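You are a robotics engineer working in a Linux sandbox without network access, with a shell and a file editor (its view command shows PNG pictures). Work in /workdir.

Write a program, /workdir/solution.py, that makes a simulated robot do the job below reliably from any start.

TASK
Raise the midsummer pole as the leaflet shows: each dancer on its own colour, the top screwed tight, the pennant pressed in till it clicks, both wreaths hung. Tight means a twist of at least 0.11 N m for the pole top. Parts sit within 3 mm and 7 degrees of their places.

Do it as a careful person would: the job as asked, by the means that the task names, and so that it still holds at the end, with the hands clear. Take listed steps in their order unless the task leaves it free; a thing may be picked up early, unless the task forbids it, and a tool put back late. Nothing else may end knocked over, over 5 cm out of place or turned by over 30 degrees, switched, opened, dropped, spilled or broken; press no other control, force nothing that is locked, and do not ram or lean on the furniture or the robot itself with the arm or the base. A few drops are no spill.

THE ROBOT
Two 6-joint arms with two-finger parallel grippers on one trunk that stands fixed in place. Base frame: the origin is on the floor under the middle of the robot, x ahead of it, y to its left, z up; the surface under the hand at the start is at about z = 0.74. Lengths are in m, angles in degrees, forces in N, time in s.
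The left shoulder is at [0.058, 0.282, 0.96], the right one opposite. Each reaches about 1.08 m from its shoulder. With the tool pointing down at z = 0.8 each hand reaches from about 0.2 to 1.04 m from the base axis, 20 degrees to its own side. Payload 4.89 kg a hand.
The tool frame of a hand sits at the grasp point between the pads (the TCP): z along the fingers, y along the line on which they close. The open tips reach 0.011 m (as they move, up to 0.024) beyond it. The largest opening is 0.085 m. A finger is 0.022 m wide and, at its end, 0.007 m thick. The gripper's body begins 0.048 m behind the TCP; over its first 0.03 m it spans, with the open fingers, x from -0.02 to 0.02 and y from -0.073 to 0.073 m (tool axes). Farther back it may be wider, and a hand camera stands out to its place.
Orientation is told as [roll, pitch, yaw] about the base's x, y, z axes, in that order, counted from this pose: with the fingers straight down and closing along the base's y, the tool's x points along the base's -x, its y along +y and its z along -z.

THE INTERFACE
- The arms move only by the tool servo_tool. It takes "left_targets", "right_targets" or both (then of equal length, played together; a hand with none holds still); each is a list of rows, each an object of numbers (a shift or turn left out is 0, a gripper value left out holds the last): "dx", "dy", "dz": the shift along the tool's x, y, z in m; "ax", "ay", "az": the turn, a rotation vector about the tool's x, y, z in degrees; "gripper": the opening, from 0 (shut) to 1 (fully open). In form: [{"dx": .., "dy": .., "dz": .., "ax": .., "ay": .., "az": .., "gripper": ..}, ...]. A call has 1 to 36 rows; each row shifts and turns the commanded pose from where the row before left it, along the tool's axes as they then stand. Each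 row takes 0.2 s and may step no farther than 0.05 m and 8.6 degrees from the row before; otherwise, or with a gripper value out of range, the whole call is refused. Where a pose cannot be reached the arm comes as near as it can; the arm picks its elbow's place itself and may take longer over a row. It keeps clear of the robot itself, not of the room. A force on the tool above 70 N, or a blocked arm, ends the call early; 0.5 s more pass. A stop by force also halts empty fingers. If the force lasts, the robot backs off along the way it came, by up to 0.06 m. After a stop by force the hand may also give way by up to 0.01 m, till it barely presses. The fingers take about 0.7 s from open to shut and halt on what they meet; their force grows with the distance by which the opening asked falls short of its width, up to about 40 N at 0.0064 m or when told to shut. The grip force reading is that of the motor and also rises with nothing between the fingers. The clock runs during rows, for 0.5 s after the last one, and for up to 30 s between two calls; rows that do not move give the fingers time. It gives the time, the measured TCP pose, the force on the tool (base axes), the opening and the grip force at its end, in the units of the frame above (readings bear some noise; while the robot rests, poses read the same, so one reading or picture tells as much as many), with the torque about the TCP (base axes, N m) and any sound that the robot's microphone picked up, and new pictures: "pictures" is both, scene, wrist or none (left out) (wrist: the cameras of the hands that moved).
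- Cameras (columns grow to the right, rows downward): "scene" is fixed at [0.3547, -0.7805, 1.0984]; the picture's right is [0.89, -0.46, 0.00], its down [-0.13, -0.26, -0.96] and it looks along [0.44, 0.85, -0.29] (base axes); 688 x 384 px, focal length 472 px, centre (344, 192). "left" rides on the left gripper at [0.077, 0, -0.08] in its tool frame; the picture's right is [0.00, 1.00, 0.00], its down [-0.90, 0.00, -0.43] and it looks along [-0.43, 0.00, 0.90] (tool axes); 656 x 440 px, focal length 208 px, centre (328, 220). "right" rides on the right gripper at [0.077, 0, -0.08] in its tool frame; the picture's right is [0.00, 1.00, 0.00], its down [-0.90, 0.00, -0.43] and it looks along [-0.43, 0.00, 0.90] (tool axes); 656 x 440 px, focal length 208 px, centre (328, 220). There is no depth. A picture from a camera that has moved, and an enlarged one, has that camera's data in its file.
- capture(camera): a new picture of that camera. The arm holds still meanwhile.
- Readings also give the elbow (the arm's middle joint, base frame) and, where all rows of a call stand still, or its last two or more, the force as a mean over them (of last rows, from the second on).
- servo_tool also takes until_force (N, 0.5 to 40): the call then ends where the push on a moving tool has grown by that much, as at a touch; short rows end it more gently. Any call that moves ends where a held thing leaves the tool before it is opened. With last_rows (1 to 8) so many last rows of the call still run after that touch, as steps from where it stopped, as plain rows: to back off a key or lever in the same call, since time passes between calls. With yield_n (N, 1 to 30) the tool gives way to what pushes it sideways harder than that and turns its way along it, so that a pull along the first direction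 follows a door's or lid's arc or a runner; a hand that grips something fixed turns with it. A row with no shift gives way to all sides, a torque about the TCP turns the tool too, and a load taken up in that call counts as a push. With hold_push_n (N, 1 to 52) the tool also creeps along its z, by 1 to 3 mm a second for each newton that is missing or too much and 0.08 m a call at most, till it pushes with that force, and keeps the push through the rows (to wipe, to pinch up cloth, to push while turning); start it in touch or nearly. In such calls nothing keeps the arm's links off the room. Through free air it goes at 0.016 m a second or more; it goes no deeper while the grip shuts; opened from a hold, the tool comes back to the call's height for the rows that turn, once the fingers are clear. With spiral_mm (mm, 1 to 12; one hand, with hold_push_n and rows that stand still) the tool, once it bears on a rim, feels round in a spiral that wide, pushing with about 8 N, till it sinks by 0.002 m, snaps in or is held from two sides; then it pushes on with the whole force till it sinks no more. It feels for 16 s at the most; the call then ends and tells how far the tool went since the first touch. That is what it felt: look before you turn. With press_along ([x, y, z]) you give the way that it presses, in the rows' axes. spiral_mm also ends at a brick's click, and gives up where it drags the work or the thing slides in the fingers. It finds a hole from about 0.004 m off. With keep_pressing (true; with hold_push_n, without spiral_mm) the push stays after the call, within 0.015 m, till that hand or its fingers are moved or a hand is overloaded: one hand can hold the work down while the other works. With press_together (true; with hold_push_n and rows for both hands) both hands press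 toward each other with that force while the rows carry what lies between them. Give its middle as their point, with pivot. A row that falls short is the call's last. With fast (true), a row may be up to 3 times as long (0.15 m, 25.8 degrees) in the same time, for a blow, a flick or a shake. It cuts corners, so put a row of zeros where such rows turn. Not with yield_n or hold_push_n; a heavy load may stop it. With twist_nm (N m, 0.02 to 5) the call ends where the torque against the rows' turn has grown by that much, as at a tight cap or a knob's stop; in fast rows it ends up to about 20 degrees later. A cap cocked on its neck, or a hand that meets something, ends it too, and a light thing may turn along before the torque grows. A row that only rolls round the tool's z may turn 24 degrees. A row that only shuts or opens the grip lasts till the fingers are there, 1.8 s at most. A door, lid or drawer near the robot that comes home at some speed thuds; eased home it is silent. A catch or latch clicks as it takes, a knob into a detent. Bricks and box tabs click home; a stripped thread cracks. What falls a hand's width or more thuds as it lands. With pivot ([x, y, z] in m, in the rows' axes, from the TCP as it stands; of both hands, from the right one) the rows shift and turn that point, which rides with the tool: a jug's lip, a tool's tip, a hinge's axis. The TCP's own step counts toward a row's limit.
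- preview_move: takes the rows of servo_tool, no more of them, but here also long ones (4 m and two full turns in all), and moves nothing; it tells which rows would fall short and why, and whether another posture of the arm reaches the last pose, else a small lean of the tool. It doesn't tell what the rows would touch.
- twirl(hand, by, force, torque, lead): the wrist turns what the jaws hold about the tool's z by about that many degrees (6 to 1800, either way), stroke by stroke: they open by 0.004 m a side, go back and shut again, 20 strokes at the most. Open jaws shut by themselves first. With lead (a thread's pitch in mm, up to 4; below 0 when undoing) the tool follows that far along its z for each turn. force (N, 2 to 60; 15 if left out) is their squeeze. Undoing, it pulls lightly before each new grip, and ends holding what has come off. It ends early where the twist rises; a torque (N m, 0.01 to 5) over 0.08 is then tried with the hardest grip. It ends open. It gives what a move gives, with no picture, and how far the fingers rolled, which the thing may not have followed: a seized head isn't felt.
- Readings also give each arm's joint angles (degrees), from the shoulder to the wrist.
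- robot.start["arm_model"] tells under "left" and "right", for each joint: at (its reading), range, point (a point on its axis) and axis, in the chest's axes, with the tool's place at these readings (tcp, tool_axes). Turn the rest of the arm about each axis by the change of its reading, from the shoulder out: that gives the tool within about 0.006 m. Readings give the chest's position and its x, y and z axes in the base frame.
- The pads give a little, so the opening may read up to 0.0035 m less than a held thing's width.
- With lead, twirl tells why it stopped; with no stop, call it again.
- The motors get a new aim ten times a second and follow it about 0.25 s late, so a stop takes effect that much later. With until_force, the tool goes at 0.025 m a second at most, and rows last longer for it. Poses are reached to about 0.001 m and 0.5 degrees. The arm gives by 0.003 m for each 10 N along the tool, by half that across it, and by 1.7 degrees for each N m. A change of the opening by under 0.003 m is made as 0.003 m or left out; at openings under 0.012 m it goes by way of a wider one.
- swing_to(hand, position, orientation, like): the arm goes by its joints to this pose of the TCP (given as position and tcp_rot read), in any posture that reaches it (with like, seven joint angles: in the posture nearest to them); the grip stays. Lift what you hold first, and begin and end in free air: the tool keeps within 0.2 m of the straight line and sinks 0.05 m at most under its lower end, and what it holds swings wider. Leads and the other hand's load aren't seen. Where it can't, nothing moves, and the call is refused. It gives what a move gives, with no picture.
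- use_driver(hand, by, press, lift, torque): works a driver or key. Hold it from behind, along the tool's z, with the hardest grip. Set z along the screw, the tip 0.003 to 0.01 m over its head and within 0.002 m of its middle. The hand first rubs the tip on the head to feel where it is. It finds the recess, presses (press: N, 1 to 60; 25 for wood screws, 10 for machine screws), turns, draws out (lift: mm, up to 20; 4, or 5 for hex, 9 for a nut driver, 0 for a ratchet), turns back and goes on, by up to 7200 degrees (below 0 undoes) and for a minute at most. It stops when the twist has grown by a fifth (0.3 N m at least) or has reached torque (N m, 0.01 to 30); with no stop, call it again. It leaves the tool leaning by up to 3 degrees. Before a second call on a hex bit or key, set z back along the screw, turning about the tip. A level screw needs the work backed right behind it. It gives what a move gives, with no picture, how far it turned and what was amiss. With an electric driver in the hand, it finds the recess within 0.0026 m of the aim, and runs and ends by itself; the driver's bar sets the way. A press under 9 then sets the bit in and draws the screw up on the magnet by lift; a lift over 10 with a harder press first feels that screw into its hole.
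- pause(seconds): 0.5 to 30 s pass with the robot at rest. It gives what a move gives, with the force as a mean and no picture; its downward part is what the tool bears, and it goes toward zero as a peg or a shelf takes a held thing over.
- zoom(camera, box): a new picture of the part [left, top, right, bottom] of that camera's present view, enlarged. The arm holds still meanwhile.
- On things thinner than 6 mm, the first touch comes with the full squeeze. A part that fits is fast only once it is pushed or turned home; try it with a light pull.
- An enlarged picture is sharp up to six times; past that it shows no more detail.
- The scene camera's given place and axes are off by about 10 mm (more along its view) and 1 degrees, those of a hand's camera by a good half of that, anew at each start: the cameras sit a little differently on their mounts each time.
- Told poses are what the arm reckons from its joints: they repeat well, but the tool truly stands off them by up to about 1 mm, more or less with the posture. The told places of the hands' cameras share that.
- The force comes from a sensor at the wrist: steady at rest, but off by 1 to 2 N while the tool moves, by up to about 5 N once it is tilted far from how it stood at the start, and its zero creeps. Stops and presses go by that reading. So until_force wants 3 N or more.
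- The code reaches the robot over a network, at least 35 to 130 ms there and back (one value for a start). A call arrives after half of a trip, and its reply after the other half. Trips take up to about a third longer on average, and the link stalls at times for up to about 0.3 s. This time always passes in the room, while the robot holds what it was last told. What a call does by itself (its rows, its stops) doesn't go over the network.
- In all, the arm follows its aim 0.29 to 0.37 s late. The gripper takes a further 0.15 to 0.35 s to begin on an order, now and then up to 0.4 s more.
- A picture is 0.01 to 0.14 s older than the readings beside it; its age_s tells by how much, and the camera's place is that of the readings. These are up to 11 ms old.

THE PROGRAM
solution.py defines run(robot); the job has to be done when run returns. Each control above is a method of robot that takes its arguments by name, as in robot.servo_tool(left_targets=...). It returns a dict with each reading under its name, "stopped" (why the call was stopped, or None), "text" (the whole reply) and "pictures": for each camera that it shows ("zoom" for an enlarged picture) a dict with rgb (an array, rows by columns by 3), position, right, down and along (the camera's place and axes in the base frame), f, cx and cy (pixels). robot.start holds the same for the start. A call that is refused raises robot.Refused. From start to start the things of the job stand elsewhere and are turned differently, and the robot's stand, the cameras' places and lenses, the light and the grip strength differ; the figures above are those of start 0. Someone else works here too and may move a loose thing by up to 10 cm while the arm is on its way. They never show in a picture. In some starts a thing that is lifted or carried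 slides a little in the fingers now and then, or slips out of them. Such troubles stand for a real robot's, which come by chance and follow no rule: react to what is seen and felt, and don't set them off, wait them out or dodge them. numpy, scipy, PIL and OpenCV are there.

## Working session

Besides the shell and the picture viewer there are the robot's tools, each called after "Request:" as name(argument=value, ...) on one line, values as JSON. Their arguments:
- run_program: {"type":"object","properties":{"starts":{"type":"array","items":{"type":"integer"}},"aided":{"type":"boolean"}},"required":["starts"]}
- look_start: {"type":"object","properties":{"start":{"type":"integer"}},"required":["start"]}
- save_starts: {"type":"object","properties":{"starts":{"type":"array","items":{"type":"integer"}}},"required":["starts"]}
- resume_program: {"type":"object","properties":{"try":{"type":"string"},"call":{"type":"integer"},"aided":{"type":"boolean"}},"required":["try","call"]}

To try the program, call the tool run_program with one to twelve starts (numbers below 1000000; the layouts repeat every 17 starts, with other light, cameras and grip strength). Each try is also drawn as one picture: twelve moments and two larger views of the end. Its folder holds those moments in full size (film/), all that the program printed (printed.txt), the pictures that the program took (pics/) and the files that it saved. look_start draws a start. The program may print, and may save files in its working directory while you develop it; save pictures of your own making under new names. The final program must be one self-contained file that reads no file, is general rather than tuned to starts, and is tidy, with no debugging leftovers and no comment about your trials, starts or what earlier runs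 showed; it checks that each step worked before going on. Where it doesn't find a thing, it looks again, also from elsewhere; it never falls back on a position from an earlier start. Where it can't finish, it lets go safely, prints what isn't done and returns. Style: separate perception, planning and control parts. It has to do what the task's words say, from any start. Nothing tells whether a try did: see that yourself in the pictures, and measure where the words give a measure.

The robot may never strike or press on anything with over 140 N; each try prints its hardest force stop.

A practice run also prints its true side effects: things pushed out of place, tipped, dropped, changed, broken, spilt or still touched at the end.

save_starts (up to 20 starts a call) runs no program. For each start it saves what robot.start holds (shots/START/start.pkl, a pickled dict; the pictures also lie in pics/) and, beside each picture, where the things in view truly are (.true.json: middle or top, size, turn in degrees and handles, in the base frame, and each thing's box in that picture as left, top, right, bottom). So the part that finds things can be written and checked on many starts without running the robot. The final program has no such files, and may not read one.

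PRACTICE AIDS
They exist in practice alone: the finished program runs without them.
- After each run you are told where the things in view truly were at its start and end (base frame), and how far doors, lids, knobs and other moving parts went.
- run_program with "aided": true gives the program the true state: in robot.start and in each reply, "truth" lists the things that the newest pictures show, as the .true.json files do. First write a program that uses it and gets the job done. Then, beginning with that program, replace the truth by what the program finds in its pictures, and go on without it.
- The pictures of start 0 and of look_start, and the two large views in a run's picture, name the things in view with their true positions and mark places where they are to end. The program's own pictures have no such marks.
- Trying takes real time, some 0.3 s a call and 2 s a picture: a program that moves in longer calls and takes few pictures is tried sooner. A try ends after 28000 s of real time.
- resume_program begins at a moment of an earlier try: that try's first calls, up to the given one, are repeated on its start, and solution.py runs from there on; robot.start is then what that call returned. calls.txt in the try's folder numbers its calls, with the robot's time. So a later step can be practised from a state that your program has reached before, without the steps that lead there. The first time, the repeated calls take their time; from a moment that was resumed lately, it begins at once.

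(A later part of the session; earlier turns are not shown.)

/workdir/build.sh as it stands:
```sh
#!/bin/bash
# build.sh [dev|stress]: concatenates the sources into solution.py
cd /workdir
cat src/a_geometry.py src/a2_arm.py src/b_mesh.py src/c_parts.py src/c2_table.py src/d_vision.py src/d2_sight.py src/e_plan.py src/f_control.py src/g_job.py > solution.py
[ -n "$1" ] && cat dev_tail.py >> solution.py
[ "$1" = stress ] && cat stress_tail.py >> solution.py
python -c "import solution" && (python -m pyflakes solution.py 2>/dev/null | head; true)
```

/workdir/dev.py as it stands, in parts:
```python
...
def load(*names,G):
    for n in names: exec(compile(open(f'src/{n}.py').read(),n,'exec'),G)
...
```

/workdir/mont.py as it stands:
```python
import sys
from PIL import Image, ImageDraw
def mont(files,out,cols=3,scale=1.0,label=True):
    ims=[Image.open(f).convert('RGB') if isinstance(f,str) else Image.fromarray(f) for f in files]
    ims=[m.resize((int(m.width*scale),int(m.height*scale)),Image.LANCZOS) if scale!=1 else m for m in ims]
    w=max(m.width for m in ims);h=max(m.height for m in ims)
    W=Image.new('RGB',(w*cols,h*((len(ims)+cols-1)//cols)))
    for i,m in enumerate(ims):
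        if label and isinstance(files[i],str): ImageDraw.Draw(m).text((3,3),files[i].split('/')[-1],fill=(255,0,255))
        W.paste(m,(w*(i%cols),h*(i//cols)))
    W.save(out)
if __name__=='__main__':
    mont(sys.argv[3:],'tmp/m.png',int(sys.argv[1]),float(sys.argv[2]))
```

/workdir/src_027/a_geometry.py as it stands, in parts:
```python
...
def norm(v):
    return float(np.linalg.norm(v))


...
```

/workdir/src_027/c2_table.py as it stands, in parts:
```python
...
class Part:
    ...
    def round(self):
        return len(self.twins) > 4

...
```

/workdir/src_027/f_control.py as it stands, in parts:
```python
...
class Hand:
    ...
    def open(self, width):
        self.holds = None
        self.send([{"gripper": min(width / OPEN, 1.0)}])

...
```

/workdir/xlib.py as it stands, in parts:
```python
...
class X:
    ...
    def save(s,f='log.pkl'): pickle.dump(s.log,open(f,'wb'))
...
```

View /workdir/runs/027_start390/film.png

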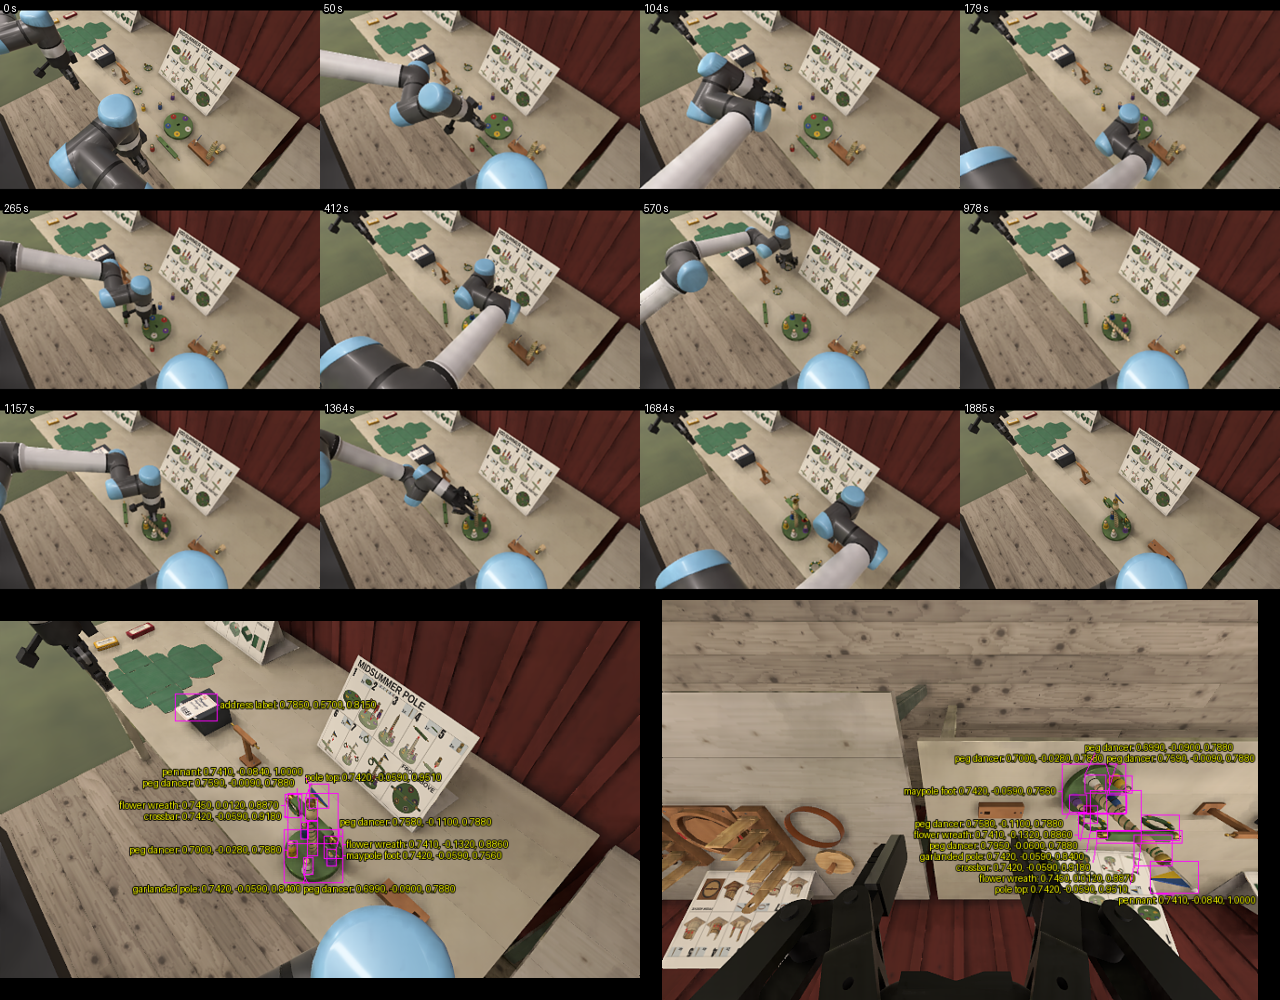

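```bash
cd /workdir; cat > t48.py <<'EOF'
import glob,json,numpy as np
from PIL import Image,ImageDraw
ends={318:(.729,-.01),336:(.719,-.002),354:(.782,-.049),372:(.721,.02),390:(.742,-.059),408:(.711,.068),426:(.709,.051),444:(.739,-.031),462:(.77,-.049),480:(.782,-.05),498:(.72,.02),516:(.711,.069)}
W=Image.new('RGB',(1600,1200))
for k,(s,(x,y)) in enumerate(ends.items()):
    best=None
    for f in sorted(glob.glob(f'runs/027_start{s}/pics/*.json'),key=lambda f:int(f.split('/')[-1].split('_')[0]))[-8:]:
        j=json.load(open(f)); R=np.array([j['right'],j['down'],j['along']]); im=Image.open(f[:-5]+'.png').convert('RGB')
        P=np.array([(x+a,y+b,z) for a,b,z in [(-.08,-.08,.74),(.08,.08,.74),(.08,-.08,.74),(-.08,.08,.74),(0,-.1,.92),(0,.1,.92),(0,-.05,1.03),(0,.05,1.03)]])
        c=(P-j['position'])@R.T; p=c[:,:2]/c[:,2:]*j['f']+(j['cx'],j['cy'])
        ins=((p>0)&(p<im.size)).all(axis=1).sum()
        key=(ins,np.ptp(p,axis=0).max())
        if c[:,2].min()>.03 and (best is None or key>best[0]): best=key,im,p
    _,im,p=best; m=(p.min(0)+p.max(0))/2; h=np.ptp(p,axis=0).max()/2+4
    t=im.crop((*(m-h),*(m+h))).resize((400,400),Image.LANCZOS); ImageDraw.Draw(t).text((4,4),str(s),fill='magenta'); W.paste(t,(k%4*400,k//4*400))
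W.save('tmp/m.png')
EOF
python t48.py
cat > t49.py <<'EOF'
import numpy as np
E={318:"729 -10 89|676 -9 -89,712 -59 -21,771 -42 50,772 21 126,713 41 -162|729 -9 -91|729 -9 -90|728 63,728 -81|730 15 89",
336:"719 -2 -93|771 -5 85,738 48 158,678 32 -129,675 -31 -56,732 -53 14|719 -2 -96|719 -2 84|712 -75,727 69|718 -26 -93",
354:"782 -49 -90|835 -49 88,798 1 161,739 -18 -127,739 -80 -53,799 -100 20|782 -49 -90|782 -50 90|782 -122,782 23|782 -74 -90",
372:"721 20 -91|775 19 87,738 70 162,679 51 -127,679 -11 -57,738 -31 17|721 20 -94|721 20 -94|716 -53,725 92|721 -5 -91",
390:"742 -59 -91|795 -60 88,759 -9 154,700 -28 -130,699 -90 -54,758 -110 17|742 -59 86|742 -59 -92|741 -132,745 12|741 -84 -91",
408:"711 68 90|658 68 -87,695 18 -16,753 37 53,753 100 127,694 119 -165|711 68 -92|711 68 87|713 139,707 -4|711 93 90",
426:"709 51 -91|762 50 88,726 100 159,667 82 -129,666 20 -55,725 0 17|709 51 -94|709 50 -92|713 123,705 -22|709 26 -91",
444:"739 -31 90|686 -31 -91,723 -82 -17,782 -62 53,782 0 126,722 19 -163|739 -31 -92|739 -31 -92|743 41,735 -103|739 -7 90",
462:"770 -49 90|717 -49 -90,753 -99 -18,813 -80 54,813 -18 128,753 1 -162|770 -49 -91|770 -49 89|768 -121,770 23|770 -24 90",
480:"782 -50 91|728 -51 -88,766 -101 -20,825 -81 55,824 -19 126,764 0 -162|781 -50 -91|781 -50 -90|780 22,783 -122|781 -26 90",
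498:"720 20 -90|773 20 91,737 70 161,678 50 -125,678 -11 -53,737 -31 18|720 20 -90|721 20 90|722 93,721 -53|720 -5 -90",
516:"711 69 90|658 70 -93,694 19 -18,754 38 54,753 100 126,694 120 -161|711 70 -91|711 70 89|713 142,708 -3|711 94 90"}
w=lambda a,p=360:(a+p/2)%p-p/2; L=lambda a:np.array([np.cos(np.radians(a)),np.sin(np.radians(a))])
for s,t in E.items():
    f,d,p,c,wr,pe=[np.array([q.split() for q in g.split(',')],float) for g in t.split('|')]; f,p,c,pe=f[0],p[0],c[0],pe[0]
    a=f[2]+90+72*np.arange(5)
    print(s,'dancers off mm %.1f yaw %.0f'%(max(np.linalg.norm(d[i,:2]-f[:2]-53*L(a[i])) for i in range(5)),np.abs(w(d[:,2]-a-90)).max()),
      '| pole %.1f mm %.0f deg'%(np.linalg.norm(p[:2]-f[:2]),abs(w(p[2]-f[2],180))),'| bar %.0f deg'%abs(w(c[2]-f[2],180)),
      '| wreaths off hook %.1f'%max(min(np.linalg.norm(q-c[:2]-k*72.3*L(c[2])) for k in(1,-1)) for q in wr),'| pennant %.0f deg'%abs(w(pe[2]-f[2])))
EOF
python t49.py
```

```text
318 dancers off mm 1.1 yaw 3 | pole 1.0 mm 0 deg | bar 1 deg | wreaths off hook 1.0 | pennant 0 deg
336 dancers off mm 1.0 yaw 2 | pole 0.0 mm 3 deg | bar 3 deg | wreaths off hook 1.2 | pennant 0 deg
354 dancers off mm 0.9 yaw 2 | pole 0.0 mm 0 deg | bar 0 deg | wreaths off hook 0.7 | pennant 0 deg
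372 dancers off mm 1.5 yaw 2 | pole 0.0 mm 3 deg | bar 3 deg | wreaths off hook 1.1 | pennant 0 deg
390 dancers off mm 1.0 yaw 7 | pole 0.0 mm 3 deg | bar 1 deg | wreaths off hook 1.7 | pennant 0 deg
408 dancers off mm 1.2 yaw 3 | pole 0.0 mm 2 deg | bar 3 deg | wreaths off hook 2.2 | pennant 0 deg
426 dancers off mm 1.1 yaw 2 | pole 0.0 mm 3 deg | bar 1 deg | wreaths off hook 1.7 | pennant 0 deg
444 dancers off mm 0.7 yaw 1 | pole 0.0 mm 2 deg | bar 2 deg | wreaths off hook 1.5 | pennant 0 deg
462 dancers off mm 0.7 yaw 2 | pole 0.0 mm 1 deg | bar 1 deg | wreaths off hook 1.3 | pennant 0 deg
480 dancers off mm 1.0 yaw 3 | pole 1.0 mm 2 deg | bar 1 deg | wreaths off hook 2.0 | pennant 1 deg
498 dancers off mm 1.4 yaw 1 | pole 0.0 mm 0 deg | bar 0 deg | wreaths off hook 1.2 | pennant 0 deg
516 dancers off mm 1.0 yaw 3 | pole 1.0 mm 1 deg | bar 1 deg | wreaths off hook 1.9 | pennant 0 deg
```

View /workdir/tmp/m.png

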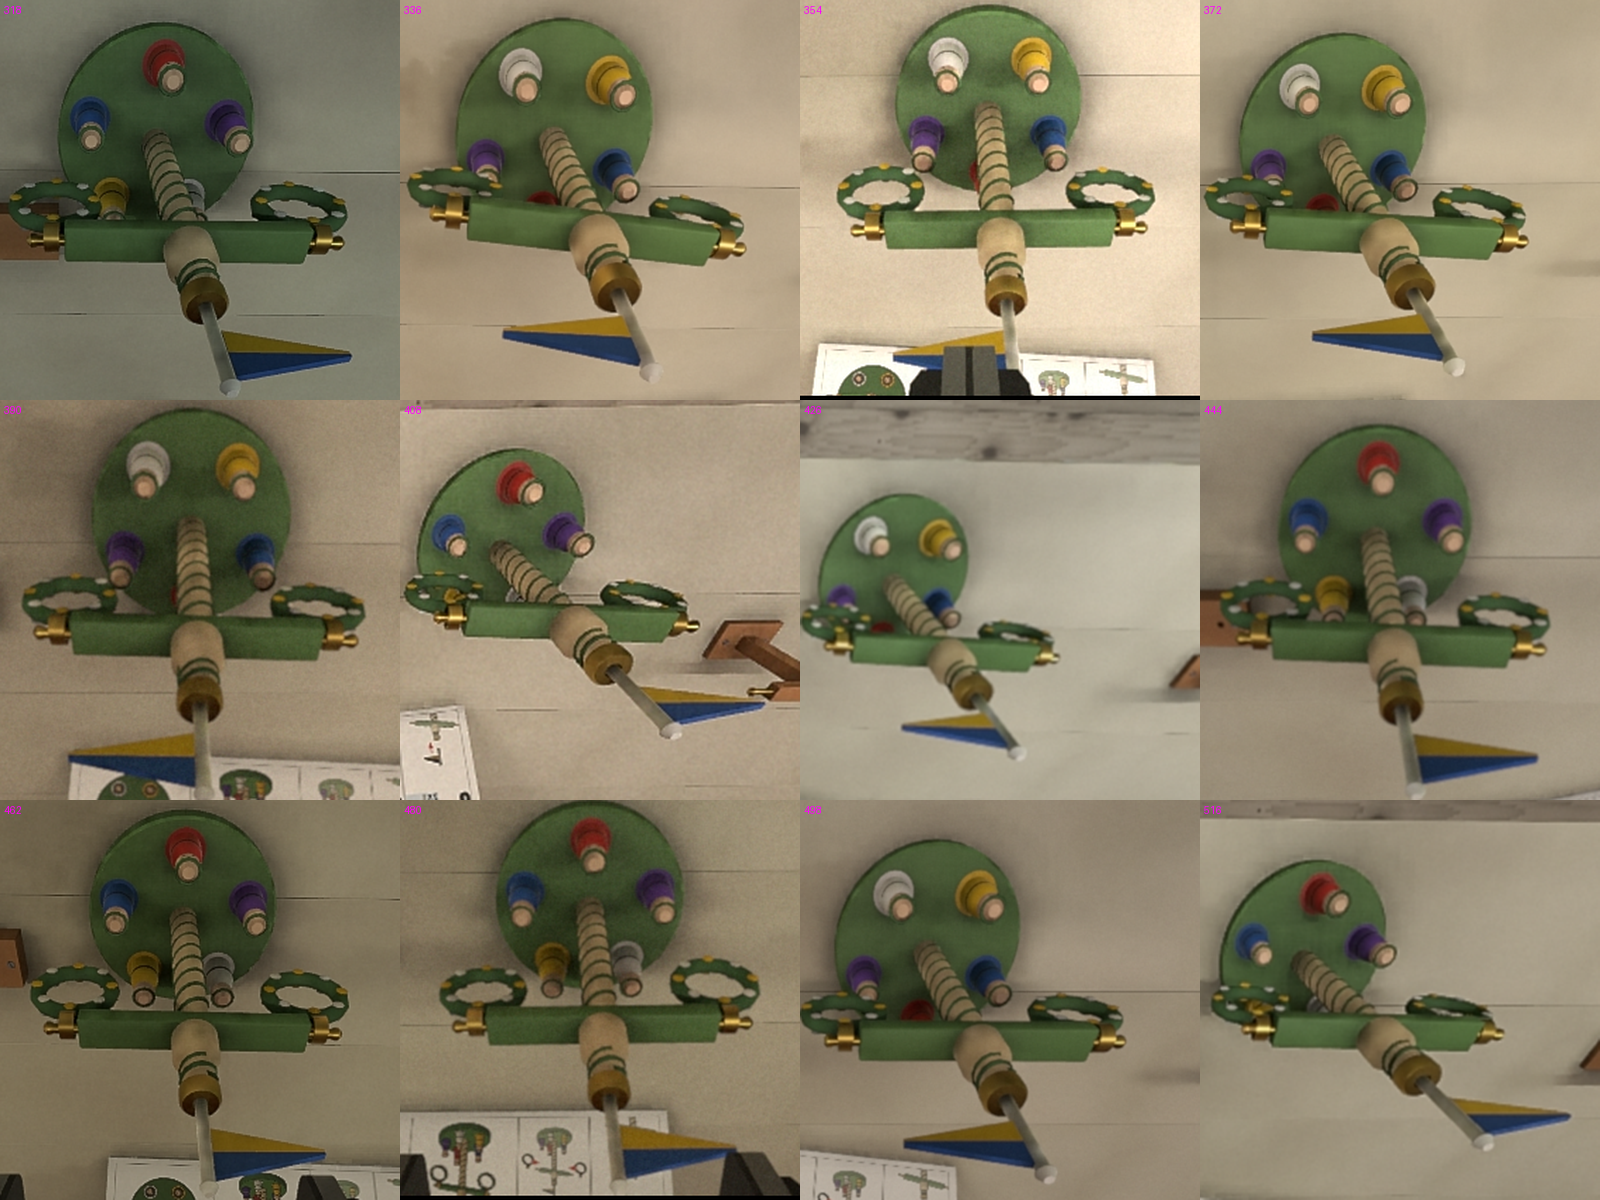

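```bash
cd /workdir; cp solution.py tmp/solution_027.py; grep -n pause runs/026_start228/calls.txt; n=$(grep pause runs/026_start228/calls.txt | tail -1 | cut -d' ' -f1); sed -n "$((n-4)),$((n+8))p" runs/026_start228/calls.txt; ./build.sh dev
```

```text
489:489 1003.1 s pause
485 991.1 s servo_tool
486 992.6 s servo_tool
487 994.9 s servo_tool
488 1001.1 s servo_tool
489 1003.1 s pause
490 1004.6 s servo_tool
491 1009.2 s servo_tool
492 1009.2 s zoom
493 1009.3 s capture
494 1012.9 s servo_tool
495 1013.0 s zoom
496 1013.1 s capture
497 1017.2 s servo_tool
```

Request:
resume_program(try="026_start228", call=491)

```text
start 228: the program ran to its end; ended at 1602 s after 284 calls; force stops 0; side effects: maypole top is still touched; picture: runs/028_start228/film.png
truly, at the start (base frame, m): maypole foot middle [0.882, 0.055, 0.756], turned -38.0 degrees; peg dancer middle [0.949, 0.22, 0.766], turned 19.0 degrees; peg dancer middle [0.679, 0.259, 0.766], turned -8.0 degrees; peg dancer middle [0.675, 0.073, 0.766], turned -92.0 degrees; peg dancer middle [0.799, 0.288, 0.766], turned -21.0 degrees; peg dancer middle [0.835, -0.102, 0.766], turned 5.0 degrees; garlanded pole middle [0.81, -0.29, 0.842], turned -90.0 degrees; crossbar middle [0.684, -0.186, 0.746], turned -46.0 degrees; flower wreath middle [0.938, 0.375, 0.747], turned 25.0 degrees; flower wreath middle [0.878, 0.213, 0.747], turned 96.0 degrees; pole top middle [0.968, -0.262, 0.752], turned 88.0 degrees; pennant middle [0.835, -0.206, 0.777], turned 10.0 degrees
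truly, at the end (base frame, m): maypole foot middle [0.725, -0.001, 0.756], turned -91.0 degrees; peg dancer middle [0.777, -0.002, 0.788], turned 90.0 degrees; peg dancer middle [0.741, 0.049, 0.788], turned 162.0 degrees; peg dancer middle [0.682, 0.031, 0.788], turned -129.0 degrees; peg dancer middle [0.681, -0.032, 0.788], turned -56.0 degrees; peg dancer middle [0.74, -0.052, 0.788], turned 17.0 degrees; garlanded pole middle [0.711, -0.013, 0.841], turned -90.0 degrees; crossbar middle [0.698, -0.023, 0.917], turned -90.0 degrees; flower wreath middle [0.938, 0.375, 0.747], turned 25.0 degrees; flower wreath middle [0.878, 0.213, 0.747], turned 96.0 degrees; pole top middle [0.693, -0.028, 0.949], turned 138.0 degrees; pennant middle [0.83, 0.135, 0.742], turned 64.0 degrees; address label middle [0.785, 0.62, 0.815], turned -90.0 degrees
truly, parts that move: green mailer right inner wall turns from 90 (shut) to 0 (open) degrees: 0 at the start, 0 to 0 on the way, 0 at the end; green mailer right wall top turns from 90 (shut) to 0 (open) degrees: 0 at the start, 0 to 0 on the way, 0 at the end
The purple dancer may not look outward.
The red dancer may not look outward.
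The blue dancer may not look outward.
The yellow dancer may not look outward.
The white dancer may not look outward.
Mishap: the fingers met something on their way
Mishap: the fingers met something on their way
Mishap: the right arm was held up
Mishap: the right arm finds no free way
Mishap: the right arm finds no free way
Mishap: the right arm finds no free way
Mishap: the right arm finds no free way
Mishap: the right arm finds no free way
Mishap: the right arm finds no free way
Mishap: the right arm finds no free way
Mishap: the right arm finds no free way
Mishap: the right arm finds no free way
Mishap: the right arm finds no free way
Not done: fitting the pennant, fitting the left wreath, fitting the right wreath, pressing the pennant home
at ['109', '150', '285', '285', '285', '285', '285', '285', '285', '285', '285', '285', '285']
sim 1602 cpu 93 calls 285
```

```bash
cd /workdir; cp tmp/solution_027.py solution.py; grep -v "~ find\|~ level foot\|travel" runs/028_start228/trace.txt | cut -c1-190 | sed -n 1,170p
```

```text
   3    0.0 empty_hands
   3    0.0 take_stock
   3    0.0   survey 
  17 1028.3   seek   
  17 1028.3   calibrate left
  21 1045.0     ~ firm foot sup 0.58/0.58 sc 0.83 at [730.5 -30.8 761.9] d [-11.7 8.7 21.9] [0.0 -0.4 1.0]
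  23 1051.5     ~ firm foot sup 0.66/0.65 sc 0.89 at [726.8 -36.4 758.5] d [-2.6 4.2 18.5] [-0.5 -0.1 -2.8]
  25 1057.2     ~ firm foot sup 0.50/0.57 sc 0.82 at [725.0 -20.4 756.4] d [-0.3 13.5 16.4] [-0.4 -0.1 2.9]
  27 1063.5     ~ firm foot sup 0.62/0.62 sc 0.84 at [722.1 -18.3 749.1] d [-4.9 2.9 9.0] [0.1 0.4 0.1]
  29 1069.5     ~ firm foot sup 0.61/0.63 sc 0.70 at [735.2 -17.8 760.5] d [-5.3 0.2 20.5] [0.1 0.3 -4.2]
  32 1076.5     ~ firm foot sup 0.50/0.57 sc 0.82 at [725.4 -18.1 755.6] d [-11.1 -1.7 15.6] [0.1 0.2 0.9]
  32 1076.5     ~ mount [4.91 2.63 20.75] [-0.04 0.46 0.03] foot [739.1 -28.5 740.0] n 6 joints [0.05 0.13 0.08 0.00]
  32 1076.5   calibrate right
  40 1100.7     ~ firm foot sup 0.56/0.61 sc 0.81 at [748.2 -20.9 738.9] d [0.8 0.5 -1.1] [0.1 -0.2 0.0]
  46 1115.4     ~ firm foot sup 0.55/0.61 sc 0.84 at [751.1 -31.0 739.7] d [0.2 0.0 -0.3] [0.2 -0.3 0.1]
  48 1121.8     ~ firm foot sup 0.52/0.58 sc 0.82 at [747.8 -33.2 733.1] d [4.6 2.8 -6.9] [0.1 -0.3 0.4]
  50 1128.3     ~ firm foot sup 0.50/0.58 sc 0.80 at [738.0 -28.7 727.7] d [6.0 8.0 -12.3] [-0.2 -0.0 -1.0]
  52 1135.7     ~ firm foot sup 0.50/0.58 sc 0.79 at [736.4 -21.4 733.3] d [1.3 3.0 -6.7] [-0.3 0.2 -1.2]
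  52 1135.7     ~ mount [6.26 -0.56 -10.30] [0.11 -0.02 -0.25] foot [737.1 -28.6 740.0] n 5 joints [-0.06 0.23 -0.01 0.20]
  52 1135.7   seek   
  52 1135.7     ~ seat purple dancer sup 0.39/0.39 sc 0.66 at [753.6 -79.1 762.0] d [-0.3 -0.5 0.0] [-0.1 0.1 -0.0]
  52 1135.7     ~ seat red dancer sup 0.29/0.33 sc 0.70 at [790.3 -28.1 762.0] d [-0.3 0.1 -0.0] [-0.0 -0.0 0.0]
  52 1135.7     ~ seat blue dancer sup 0.38/0.38 sc 0.42 at [755.5 22.6 762.0] d [1.5 0.4 0.0] [0.1 -0.0 0.0]
  52 1135.7     ~ seat yellow dancer sup 0.34/0.33 sc 0.87 at [696.6 3.5 762.0] d [1.9 0.5 0.0] [0.1 -0.1 0.0]
  52 1135.7     ~ seat white dancer sup 0.48/0.47 sc 0.81 at [694.0 -59.3 762.0] d [-0.6 -0.0 0.0] [0.1 0.2 -0.0]
  52 1135.7     ~ keyed pole sup 0.40/0.38 sc 0.80 at [736.9 -27.4 744.5] d [-0.7 0.9 0.0] [0.2 0.1 -0.0]
  52 1135.7     ~ seat crossbar sup 0.69/0.75 sc 0.90 at [737.6 -28.3 912.0] d [0.4 -0.4 0.0] [-0.4 0.1 -2.3]
  52 1135.7     ~ seat top sup 0.76/0.68 sc 0.92 at [735.6 -29.0 927.7] d [-1.7 -1.1 -0.0] [-0.0 -0.4 -0.0]
  52 1135.7   survey 
  72 1194.6   seek   
  72 1194.6     ~ seat purple dancer sup 0.47/0.43 sc 0.92 at [753.9 -78.9 762.0] d [0.0 -0.3 0.0] [-0.1 -0.0 0.0]
  72 1194.6     ~ seat red dancer sup 0.35/0.38 sc 0.88 at [791.0 -27.9 762.0] d [0.5 0.3 0.0] [0.1 0.1 -0.0]
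  72 1194.6     ~ seat blue dancer sup 0.43/0.41 sc 0.87 at [753.7 22.7 762.0] d [-0.2 0.5 -0.0] [0.2 0.1 -0.0]
  72 1194.6 make_sure pennant
  72 1194.6   inspect pennant [722.9 -132.3 742.6] 0.07605
  80 1223.5 slide_foot carry(0.0 right w20 c0.0 tilt70 sp16 goal[720 0 740])
  80 1223.5   grasp right pole carry(0.0 right w20 c0.0 tilt70 sp16 goal[720 0 740])
  84 1235.5     ~ keyed pole sup 0.74/0.73 sc 0.84 at [735.0 -28.9 744.4] d [0.4 -0.4 -0.0] [-0.1 0.1 0.0]
  86 1241.5     feel [50.5 9.9 -18.9] 5 -> 0 at[724.9 -31.0 864.2] F[1.3 0.2 3.9] M[-0.08 0.59 0.02] w36.8
  87 1242.8     shut ->  at[724.8 -31.0 864.4] F[1.6 0.5 4.1] M[-0.09 0.61 -0.01] w20.4
  91 1249.1 turn_dancer purple dancer
  91 1249.1 turn_dancer red dancer
  91 1249.1 turn_dancer blue dancer
  91 1249.1 turn_dancer yellow dancer
  91 1249.1 turn_dancer white dancer
  91 1249.1 tighten
  91 1249.1   grasp right pole carry(0.5 right w20 c0.0 tilt70 sp16 goal[720 -0 744])
  96 1256.4     ~ keyed pole sup 0.73/0.64 sc 0.79 at [721.3 -0.8 744.4] d [-0.0 0.2 -0.0] [-0.1 -0.1 0.0]
  99 1262.9     feel [43.2 28.1 -18.9] 5 -> 0 at[712.3 -7.3 864.0] F[0.8 0.7 2.9] M[-0.24 0.38 0.02] w36.8
 100 1264.4     shut ->  at[712.2 -7.2 864.2] F[0.3 1.1 3.7] M[-0.27 0.38 -0.04] w20.8
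 104 1272.2   ~ seat top sup 0.25/0.25 sc 0.60 at [719.8 -2.0 927.5] d [0.3 0.1 -0.0] [0.0 -0.0 0.0]
 108 1277.9   trim [719.8 -2.0 1020.1] ->  err[-0.1 -0.1 0.6] 0.3
 109 1281.8   feel [-0.2 -0.0 -64.0] 5 -> 1 at[719.8 -2.1 965.7] F[-0.2 -0.8 0.3] M[0.15 -0.07 -0.01] w34.0
 109 1281.8   MISHAP the fingers met something on their way
 109 1281.8 empty_hands
 115 1297.9 take_stock
 115 1297.9   survey 
 132 1325.7   forget_moved 
 132 1325.7   seek   
 132 1325.7 tighten
 132 1325.7   grasp right pole carry(0.5 right w20 c0.0 tilt70 sp16 goal[723 1 744])
 138 1342.9     ~ keyed pole sup 0.65/0.61 sc 0.78 at [721.5 -1.1 744.5] d [0.2 -0.4 0.0] [0.0 -0.1 -0.0]
 140 1349.0     feel [43.2 28.2 -18.8] 5 -> 0 at[712.4 -8.0 863.4] F[0.5 0.6 2.6] M[-0.21 0.33 0.01] w36.0
 141 1350.4     shut ->  at[712.3 -8.0 863.5] F[0.4 0.7 3.0] M[-0.24 0.34 -0.03] w20.8
 145 1358.2   ~ seat top sup 0.23/0.26 sc 0.58 at [720.0 -2.3 927.7] d [0.3 -0.1 -0.0] [0.1 0.0 0.0]
 149 1364.0   trim [720.0 -2.5 1020.2] ->  err[0.1 0.5 0.3] 0.2
 150 1367.9   feel [-0.1 0.0 -64.0] 5 -> 1 at[719.6 -2.4 966.2] F[-0.8 -1.4 0.9] M[0.21 -0.10 -0.01] w34.0
 150 1367.9   MISHAP the fingers met something on their way
 150 1367.9 empty_hands
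 156 1383.6 take_stock
 156 1383.6   survey 
 171 1409.3   forget_moved 
 171 1409.3   seek   
 171 1409.3 tighten
 171 1409.3   grasp left pole carry(0.5 left w20 c0.0 tilt70 sp16 goal[723 0 744])
 176 1423.7     ~ keyed pole sup 0.69/0.58 sc 0.76 at [723.0 0.2 744.5] d [-0.4 -0.2 0.0] [0.0 -0.1 -0.0]
 178 1429.1     feel [50.4 -10.6 -18.7] 5 -> 0 at[711.3 2.2 864.0] F[0.6 -0.5 1.5] M[0.07 0.23 0.02] w37.2
 179 1430.6     shut ->  at[711.4 2.3 864.0] F[0.9 -0.7 1.8] M[0.10 0.25 0.05] w20.4
 182 1438.9   ~ seat top sup 0.58/0.55 sc 0.80 at [725.1 -0.5 927.7] d [3.6 0.0 -0.0] [-0.2 -0.1 -0.0]
 187 1445.8   trim [724.8 -0.5 1020.2] ->  err[-0.6 -0.5 -0.3] 0.1
 188 1449.9   feel [0.1 0.0 -64.0] 5 -> 0 at[724.7 -1.0 955.3] F[0.1 1.2 1.5] M[-0.18 0.02 0.00] w32.8
 188 1449.9   screw_down right [724.9 -0.5 956.2] [-1.5 -0.5 1000.0] 0.0339
 189 1451.4     shut ->  at[724.7 -0.9 955.5] F[0.8 2.1 1.4] M[-0.22 0.08 0.00] w26.0
 190 1452.3       !! ['stopped in row 2 (right hand): the torque grew by the amount asked; the commanded pose is now the measured one']
 190 1452.3     roll_by 310.2 10 -> 1 roll -160 at[724.5 -1.0 955.5] F[-0.4 1.6 1.9] M[-0.18 0.04 -0.24] w26.0
 190 1452.3     nip_up right [-1.5 -0.5 1000.0] 0.0002529
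 191 1453.6       roll_by 5 2.5 -> 0 roll -155 at[724.4 -0.8 955.5] F[0.3 1.5 1.3] M[-0.21 0.03 0.21] w25.6
 192 1454.9       roll_by 5 2.5 -> 0 roll -150 at[724.4 -0.9 955.5] F[-0.5 0.4 0.8] M[-0.09 -0.06 0.11] w25.6
 193 1456.2       roll_by 5 2.5 -> 0 roll -145 at[724.4 -0.9 955.5] F[-0.6 1.6 0.4] M[-0.24 -0.07 -0.01] w24.8
 194 1457.5       roll_by 5 2.5 -> 0 roll -140 at[724.4 -0.9 955.5] F[-0.2 1.6 1.3] M[-0.21 -0.04 0.06] w24.4
 195 1458.8       roll_by 5 2.5 -> 0 roll -136 at[724.4 -0.9 955.5] F[0.0 1.1 1.2] M[-0.19 0.00 0.31] w24.0
 196 1460.1       roll_by 5 2.5 -> 0 roll -130 at[724.3 -1.0 955.5] F[0.3 0.8 0.9] M[-0.16 0.03 0.35] w24.0
 197 1461.4     roll_by -29.5 10 -> 0 roll -159 at[724.3 -0.8 955.5] F[0.6 2.1 0.2] M[-0.26 0.09 -0.06] w24.0
 199 1463.4     roll_by -0.8 22 -> 0 roll -160 at[724.3 -0.8 955.5] F[0.2 0.8 0.7] M[-0.12 0.03 0.02] w34.0
 201 1466.4     trim [724.9 -0.5 956.2] ->  err[0.4 -0.0 0.1] 0.2
 202 1467.7     shut ->  at[725.3 -0.5 956.3] F[0.8 0.8 0.3] M[-0.13 0.12 0.00] w24.0
 203 1468.5       !! ['stopped in row 2 (right hand): the torque grew by the amount asked; the commanded pose is now the measured one']
 203 1468.5     roll_by 309.6 10 -> 1 roll -159 at[725.2 -0.6 956.3] F[0.0 1.0 1.7] M[-0.16 -0.01 -0.08] w24.0
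 203 1468.5     nip_up right [-1.5 -0.5 1000.0] -0.009906
 204 1469.8       roll_by 5 2.5 -> 0 roll -154 at[725.2 -0.7 956.3] F[0.0 1.4 0.3] M[-0.16 -0.06 0.09] w24.0
 205 1471.2       roll_by 5 2.5 -> 0 roll -150 at[725.3 -0.8 956.3] F[0.9 1.4 1.5] M[-0.22 0.16 0.13] w24.0
 206 1472.5       roll_by 5 2.5 -> 0 roll -145 at[725.2 -0.9 956.3] F[0.9 0.7 1.8] M[-0.25 0.19 0.17] w24.0
 207 1473.8       roll_by 5 2.5 -> 0 roll -140 at[725.2 -1.1 956.3] F[0.0 0.7 0.9] M[-0.07 -0.05 0.27] w24.0
 215 1489.6   look_at_cross right
 216 1489.6     ~ cross 3s crossbar sup 0.96/0.93 sc 0.89 at [724.0 -0.0 912.1] d [0.0 -0.2 0.1] [0.5 0.3 3.4]
 217 1489.6   ~ seat top sup 0.82/0.80 sc 0.89 at [723.9 0.1 924.1] d [2.0 0.6 0.0] [-0.2 0.3 -0.0]
 217 1489.6 fit_in pennant carry(5.6 right w6 c3.0 tilt90 sp16 goal[724 0 964])
 217 1489.6   grasp right pennant carry(5.6 right w6 c3.0 tilt90 sp16 goal[724 0 964])
 220 1502.0     look_again right pennant
 221 1502.0       ~ level pennant sup 0.68/0.60 sc 0.92 at [746.7 -163.5 743.0] d [0.7 1.1 0.0] [0.0 0.0 0.5]
 223 1507.3     feel [-0.8 0.2 -50.0] 5 -> 0 at[729.3 -158.6 766.8] F[-0.4 1.3 1.3] M[-0.20 -0.06 0.00] w22.0
 224 1509.2     feel [-0.0 -0.0 -6.0] 3 0.001 -> 1 at[729.4 -158.5 763.4] F[-0.2 1.2 1.8] M[-0.15 -0.03 0.02] w22.0
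 225 1510.7     shut ->  at[729.4 -158.5 763.5] F[-0.1 1.0 1.6] M[-0.13 -0.01 0.02] w6.0
 225 1510.7   lift right pennant 
 226 1513.0     feel [0.0 0.0 31.0] 12 -> 0 at[730.1 -158.5 794.3] F[-0.5 1.3 0.8] M[-0.19 -0.06 -0.02] w6.0
 226 1513.0   insert right  [706.9 -15.1 982.1]
 230 1523.5     ~ hand pennant sup 0.89/0.95 sc 0.10 at [721.9 -0.7 1007.2] d [-3.7 -0.0 -2.1] [-0.0 12.4 -0.2]
 233 1527.7     ~ hand pennant sup 0.79/0.80 sc 0.06 at [724.5 0.2 993.0] d [0.0 -0.0 0.0] [0.0 0.0 0.0]
 234 1527.7     ~ seat top sup 0.76/0.69 sc 0.64 at [723.7 -1.0 924.0] d [-0.2 -1.0 -0.0] [-0.1 -0.2 0.0]
 238 1535.1     trim [707.7 -14.4 992.1] ->  err[0.7 0.1 0.0] 0.4
 239 1536.8     feel [0.1 -0.0 -13.5] 4 0.002 -> 1 at[708.2 -14.4 987.1] F[-0.4 0.1 4.6] M[-0.34 0.45 0.01] w6.0
 242 1540.8     ~ hand pennant sup 0.84/0.82 sc 0.06 at [724.0 -0.8 992.1] d [-0.1 -0.0 -0.0] [0.0 -0.0 -0.0]
 243 1540.8     ~ seat top sup 0.72/0.67 sc 0.64 at [723.7 -0.7 924.0] d [-0.0 0.3 -0.0] [0.1 -0.0 0.0]
 248 1547.8     trim [706.9 -15.0 992.0] ->  err[-0.4 -0.0 0.7] 0.5
 249 1549.2     feel [0.1 -0.0 -13.5] 4 0.002 -> 1 at[706.1 -15.0 990.3] F[0.4 0.3 3.6] M[-0.30 0.40 0.07] w6.0
 252 1553.2     ~ hand pennant sup 0.89/0.85 sc 0.07 at [721.2 -3.4 992.2] d [-0.1 0.1 -3.7] [-0.0 2.6 -0.0]
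 253 1553.2     ~ seat top sup 0.77/0.75 sc 0.62 at [723.8 -0.8 924.0] d [0.0 -0.1 -0.0] [0.1 -0.1 0.0]
 258 1561.3     trim [710.9 -11.7 991.8] ->  err[0.4 0.8 0.6] 0.4
 259 1562.8     feel [0.1 0.0 -13.5] 4 0.002 -> 1 at[711.1 -10.9 989.0] F[1.2 0.5 4.2] M[-0.29 0.38 0.11] w6.0
 262 1566.8     ~ hand pennant sup 0.89/0.95 sc 0.05 at [723.8 -0.3 993.2] d [-4.0 0.0 -5.6] [-0.0 15.0 -0.0]
 263 1566.8     ~ seat top sup 0.78/0.73 sc 0.65 at [723.9 -0.9 924.0] d [0.1 -0.2 -0.0] [-0.1 -0.2 -0.0]
 267 1573.9     trim [709.8 -12.6 991.6] ->  err[0.2 0.3 0.6] 0.4
 268 1575.5     feel [0.1 -0.0 -13.5] 4 0.002 -> 1 at[709.7 -12.3 987.3] F[0.1 0.0 4.8] M[-0.33 0.44 0.08] w6.0
 271 1579.6     ~ hand pennant sup 0.83/0.81 sc 0.06 at [721.8 -1.7 989.8] d [1.4 0.1 -2.3] [-0.0 0.8 -0.1]
 272 1579.6     ~ seat top sup 0.75/0.71 sc 0.65 at [723.8 -0.8 924.0] d [-0.1 0.1 -0.0] [-0.1 -0.1 -0.0]
 276 1586.4     trim [710.3 -10.5 993.3] ->  err[-0.9 -0.1 -0.3] 0.6
 277 1588.0     feel [0.1 -0.0 -13.5] 4 0.002 -> 1 at[710.2 -10.6 988.5] F[-0.2 0.0 4.7] M[-0.31 0.42 0.06] w6.0
 280 1592.0     ~ hand pennant sup 1.00/1.00 sc 0.06 at [722.6 -0.5 993.0] d [-0.3 -0.0 0.5] [0.0 -0.2 0.0]
 281 1592.0     ~ seat top sup 0.77/0.72 sc 0.66 at [723.6 -0.8 924.0] d [-0.2 0.0 -0.0] [0.1 0.0 0.0]
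 282 1596.1     trim [711.3 -12.4 992.9] ->  err[-0.3 0.2 -0.1] 0.2
 283 1597.9     feel [0.1 -0.0 -13.5] 4 0.002 -> 1 at[710.9 -12.4 987.4] F[0.1 0.4 5.1] M[-0.35 0.47 0.03] w6.0
 285 1602.1   !! ['heard: thud, thud, thud']
 285 1602.1   MISHAP the right arm was held up
 285 1602.1 empty_hands
 285 1602.1 take_stock
 285 1602.1   survey 
 285 1602.1       MISHAP the right arm finds no free way
 285 1602.1 empty_hands
 285 1602.1   MISHAP the right arm finds no free way
 285 1602.1 empty_hands
 285 1602.1   MISHAP the right arm finds no free way
 285 1602.1 empty_hands
 285 1602.1   MISHAP the right arm finds no free way
 285 1602.1 empty_hands
 285 1602.1   MISHAP the right arm finds no free way
 285 1602.1 empty_hands
 285 1602.1   MISHAP the right arm finds no free way
 285 1602.1 empty_hands
 285 1602.1   MISHAP the right arm finds no free way
 285 1602.1 empty_hands
 285 1602.1   MISHAP the right arm finds no free way
 285 1602.1 empty_hands
 285 1602.1   MISHAP the right arm finds no free way
 285 1602.1 empty_hands
 285 1602.1   MISHAP the right arm finds no free way
```

View /workdir/runs/028_start228/film.png

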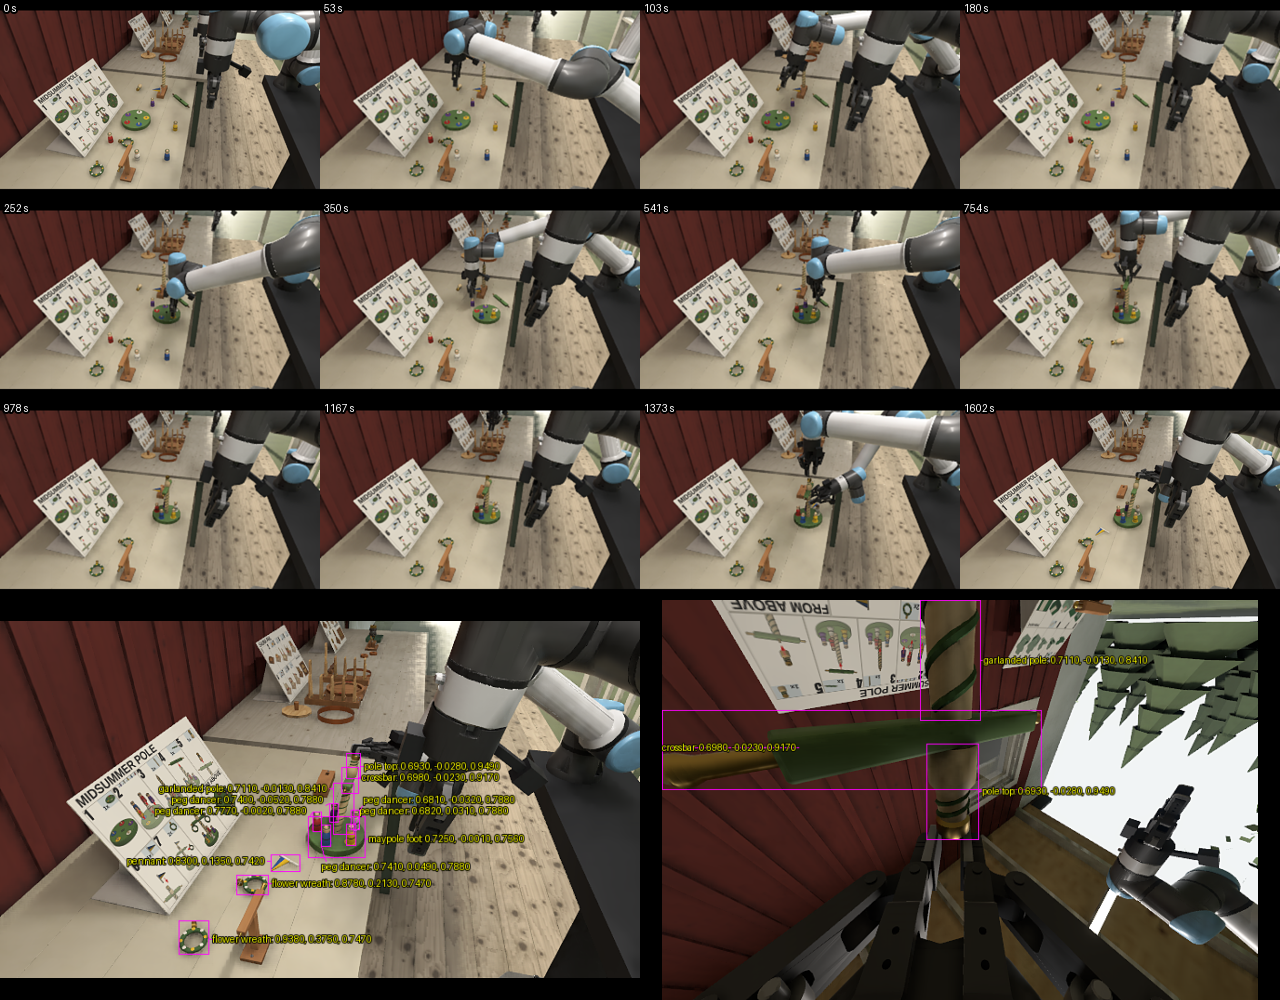

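```bash
cd /workdir; cat > t50.py <<'EOF'
import pickle,numpy as np
L=pickle.load(open('runs/028_start228/log.pkl','rb'))['log']
for i in list(range(226,231))+list(range(276,len(L))):
    n,k,r=L[i]
    if n!='servo_tool': print(i,n); continue
    rows=k.get('right_targets',[]); S=np.sum([[q.get(a,0) for a in('dx','dy','dz','ax','ay','az')] for q in rows],axis=0)
    print(i,len(rows),(S*[1e3,1e3,1e3,1,1,1]).round(1),rows[-1].get('gripper',''),r['right_position'],r['right_tcp_rot'],r['right_wrist_force'],r['right_joint angles'],r['stopped'])
print(L[-1][2]['text'][:900])
EOF
python t50.py; P=runs/028_start228/pics; ls $P | grep png | tail -22 | tr '\n' ' '; python mont.py 3 0.8 $(ls $P/*.png | sort -t/ -k4 -n | tail -16 | sed -n '1,4p;9,10p;13,16p' | head -9)
```

```text
226 36 [ -37.2   73.6 -125.5   57.5  -35.6  127.1]  [0.7113, -0.0138, 1.0228] [-6.5, -89.7, 48.2] [0.8, -0.2, 3.9] [12.9, 45.8, 0.0, 102.2, 237.6, 61.2, -0.2] None
227 3 [ 0.  0.  0. -0.  0. -0.]  [0.7111, -0.0138, 1.0229] [-8.9, -89.7, 50.6] [1.0, -0.1, 3.9] [12.9, 45.8, 0.0, 102.2, 237.6, 61.2, -0.2] None
228 2 [-0.1  0.9 -0.5  0.1 -0.1 -0.2]  [0.7098, -0.0129, 1.0229] [-9.0, -89.7, 50.7] [0.9, 0.3, 4.2] [13.0, 45.7, 0.0, 102.3, 237.7, 61.3, -0.2] None
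229 zoom
230 capture
276 7 [13.   0.1 -3.7  0.   0.   0. ]  [0.7114, -0.0111, 0.9894] [-178.6, -73.5, -140.0] [-0.2, 0.0, 4.7] [13.8, 60.3, 0.0, 91.2, 260.0, 63.6, 8.0] stopped in row 5 (right hand): the force on the tool changed by as much as was asked; the commanded pose now lies on the row's line, as far along as the tool got
277 7 [-15.2   0.    4.3   0.    0.    0. ]  [0.7114, -0.011, 1.0052] [-178.6, -73.5, -140.0] [0.5, -0.1, 3.2] [13.8, 58.4, 0.0, 91.9, 258.8, 63.6, 8.0] None
278 6 [ 0.1 -1.1  0.2 -0.3  0.5 -0. ]  [0.7114, -0.0118, 1.0052] [-177.9, -74.2, -140.2] [0.5, 0.0, 3.1] [13.5, 58.1, 0.0, 92.3, 258.2, 62.6, 7.8] None
279 zoom
280 zoom
281 7 [10.8 -1.  -3.5  0.   0.2  0. ]  [0.7123, -0.0127, 0.9937] [-177.9, -74.2, -140.2] [1.0, 0.0, 4.4] [13.4, 59.4, 0.0, 91.8, 259.0, 62.5, 7.8] None
282 7 [13.   0.  -3.5  0.   0.   0. ]  [0.7121, -0.0129, 0.9883] [-177.9, -74.2, -140.2] [0.1, 0.4, 5.1] [13.4, 60.1, 0.0, 91.5, 259.5, 62.5, 7.8] stopped in row 6 (right hand): the force on the tool changed by as much as was asked; the commanded pose now lies on the row's line, as far along as the tool got
283 1 [0. 0. 0. 0. 0. 0.] 0.16470588235294117 [0.7121, -0.0129, 0.9884] [-177.9, -74.2, -140.2] [-0.2, 0.2, 4.2] [13.4, 60.1, 0.0, 91.5, 259.5, 62.5, 7.9] None
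284 10 [  0.   0. -50.   0.   0.   0.]  [0.6769, -0.0443, 0.983] [-178.3, -73.3, -140.2] [2.6, 0.4, 26.7] [10.8, 58.5, 0.0, 99.3, 267.0, 60.6, 9.2] None
time: 1602.1
left_position: [0.5496, 0.4199, 1.1217]
left_tcp_rot: [-0.2, -9.8, 0.1]
left_wrist_force: [-0.3, -1.4, 0.0]
left_mean force: [-0.07, -1.2, -0.28]
left_moment: [0.2, -0.04, -0.01]
left_opening: 0.0368
left_gripper_force: 0.0
left_joint angles: [-17.4, -8.2, 0.0, 103.6, 104.7, 87.0, -17.0]
left_elbow: [0.004, 0.395, 1.3811]
right_position: [0.6769, -0.0443, 0.983]
right_tcp_rot: [-178.3, -73.3, -140.2]
right_wrist_force: [2.6, 0.4, 26.7]
right_mean force: [2.76, 1.15, 27.11]
right_moment: [-0.02, 0.36, 0.05]
right_opening: 0.0136
right_gripper_force: 0.1
right_joint angles: [10.8, 58.5, 0.0, 99.3, 267.0, 60.6, 9.2]
right_elbow: [0.4151, -0.345, 1.182]
right joints allow a turn about the tool's z of: [160.0, -180.0]
chest position: [-0.0003, -0.0001, 0.9602]
chest axes: [[1.0, 0.0, 0.0005], [0.0, 1.0, 0.0], [-0.0005, 0.0, 1.0]]
heard: thud, thud, thud
717_left.png 721_zoom.png 722_zoom.png 728_zoom.png 762_zoom.png 763_zoom.png 764_zoom.png 768_zoom.png 778_zoom.png 779_right.png 781_zoom.png 782_zoom.png 790_zoom.png 791_zoom.png 800_zoom.png 801_zoom.png 810_zoom.png 811_zoom.png 819_zoom.png 820_zoom.png 828_zoom.png 829_zoom.png 
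```

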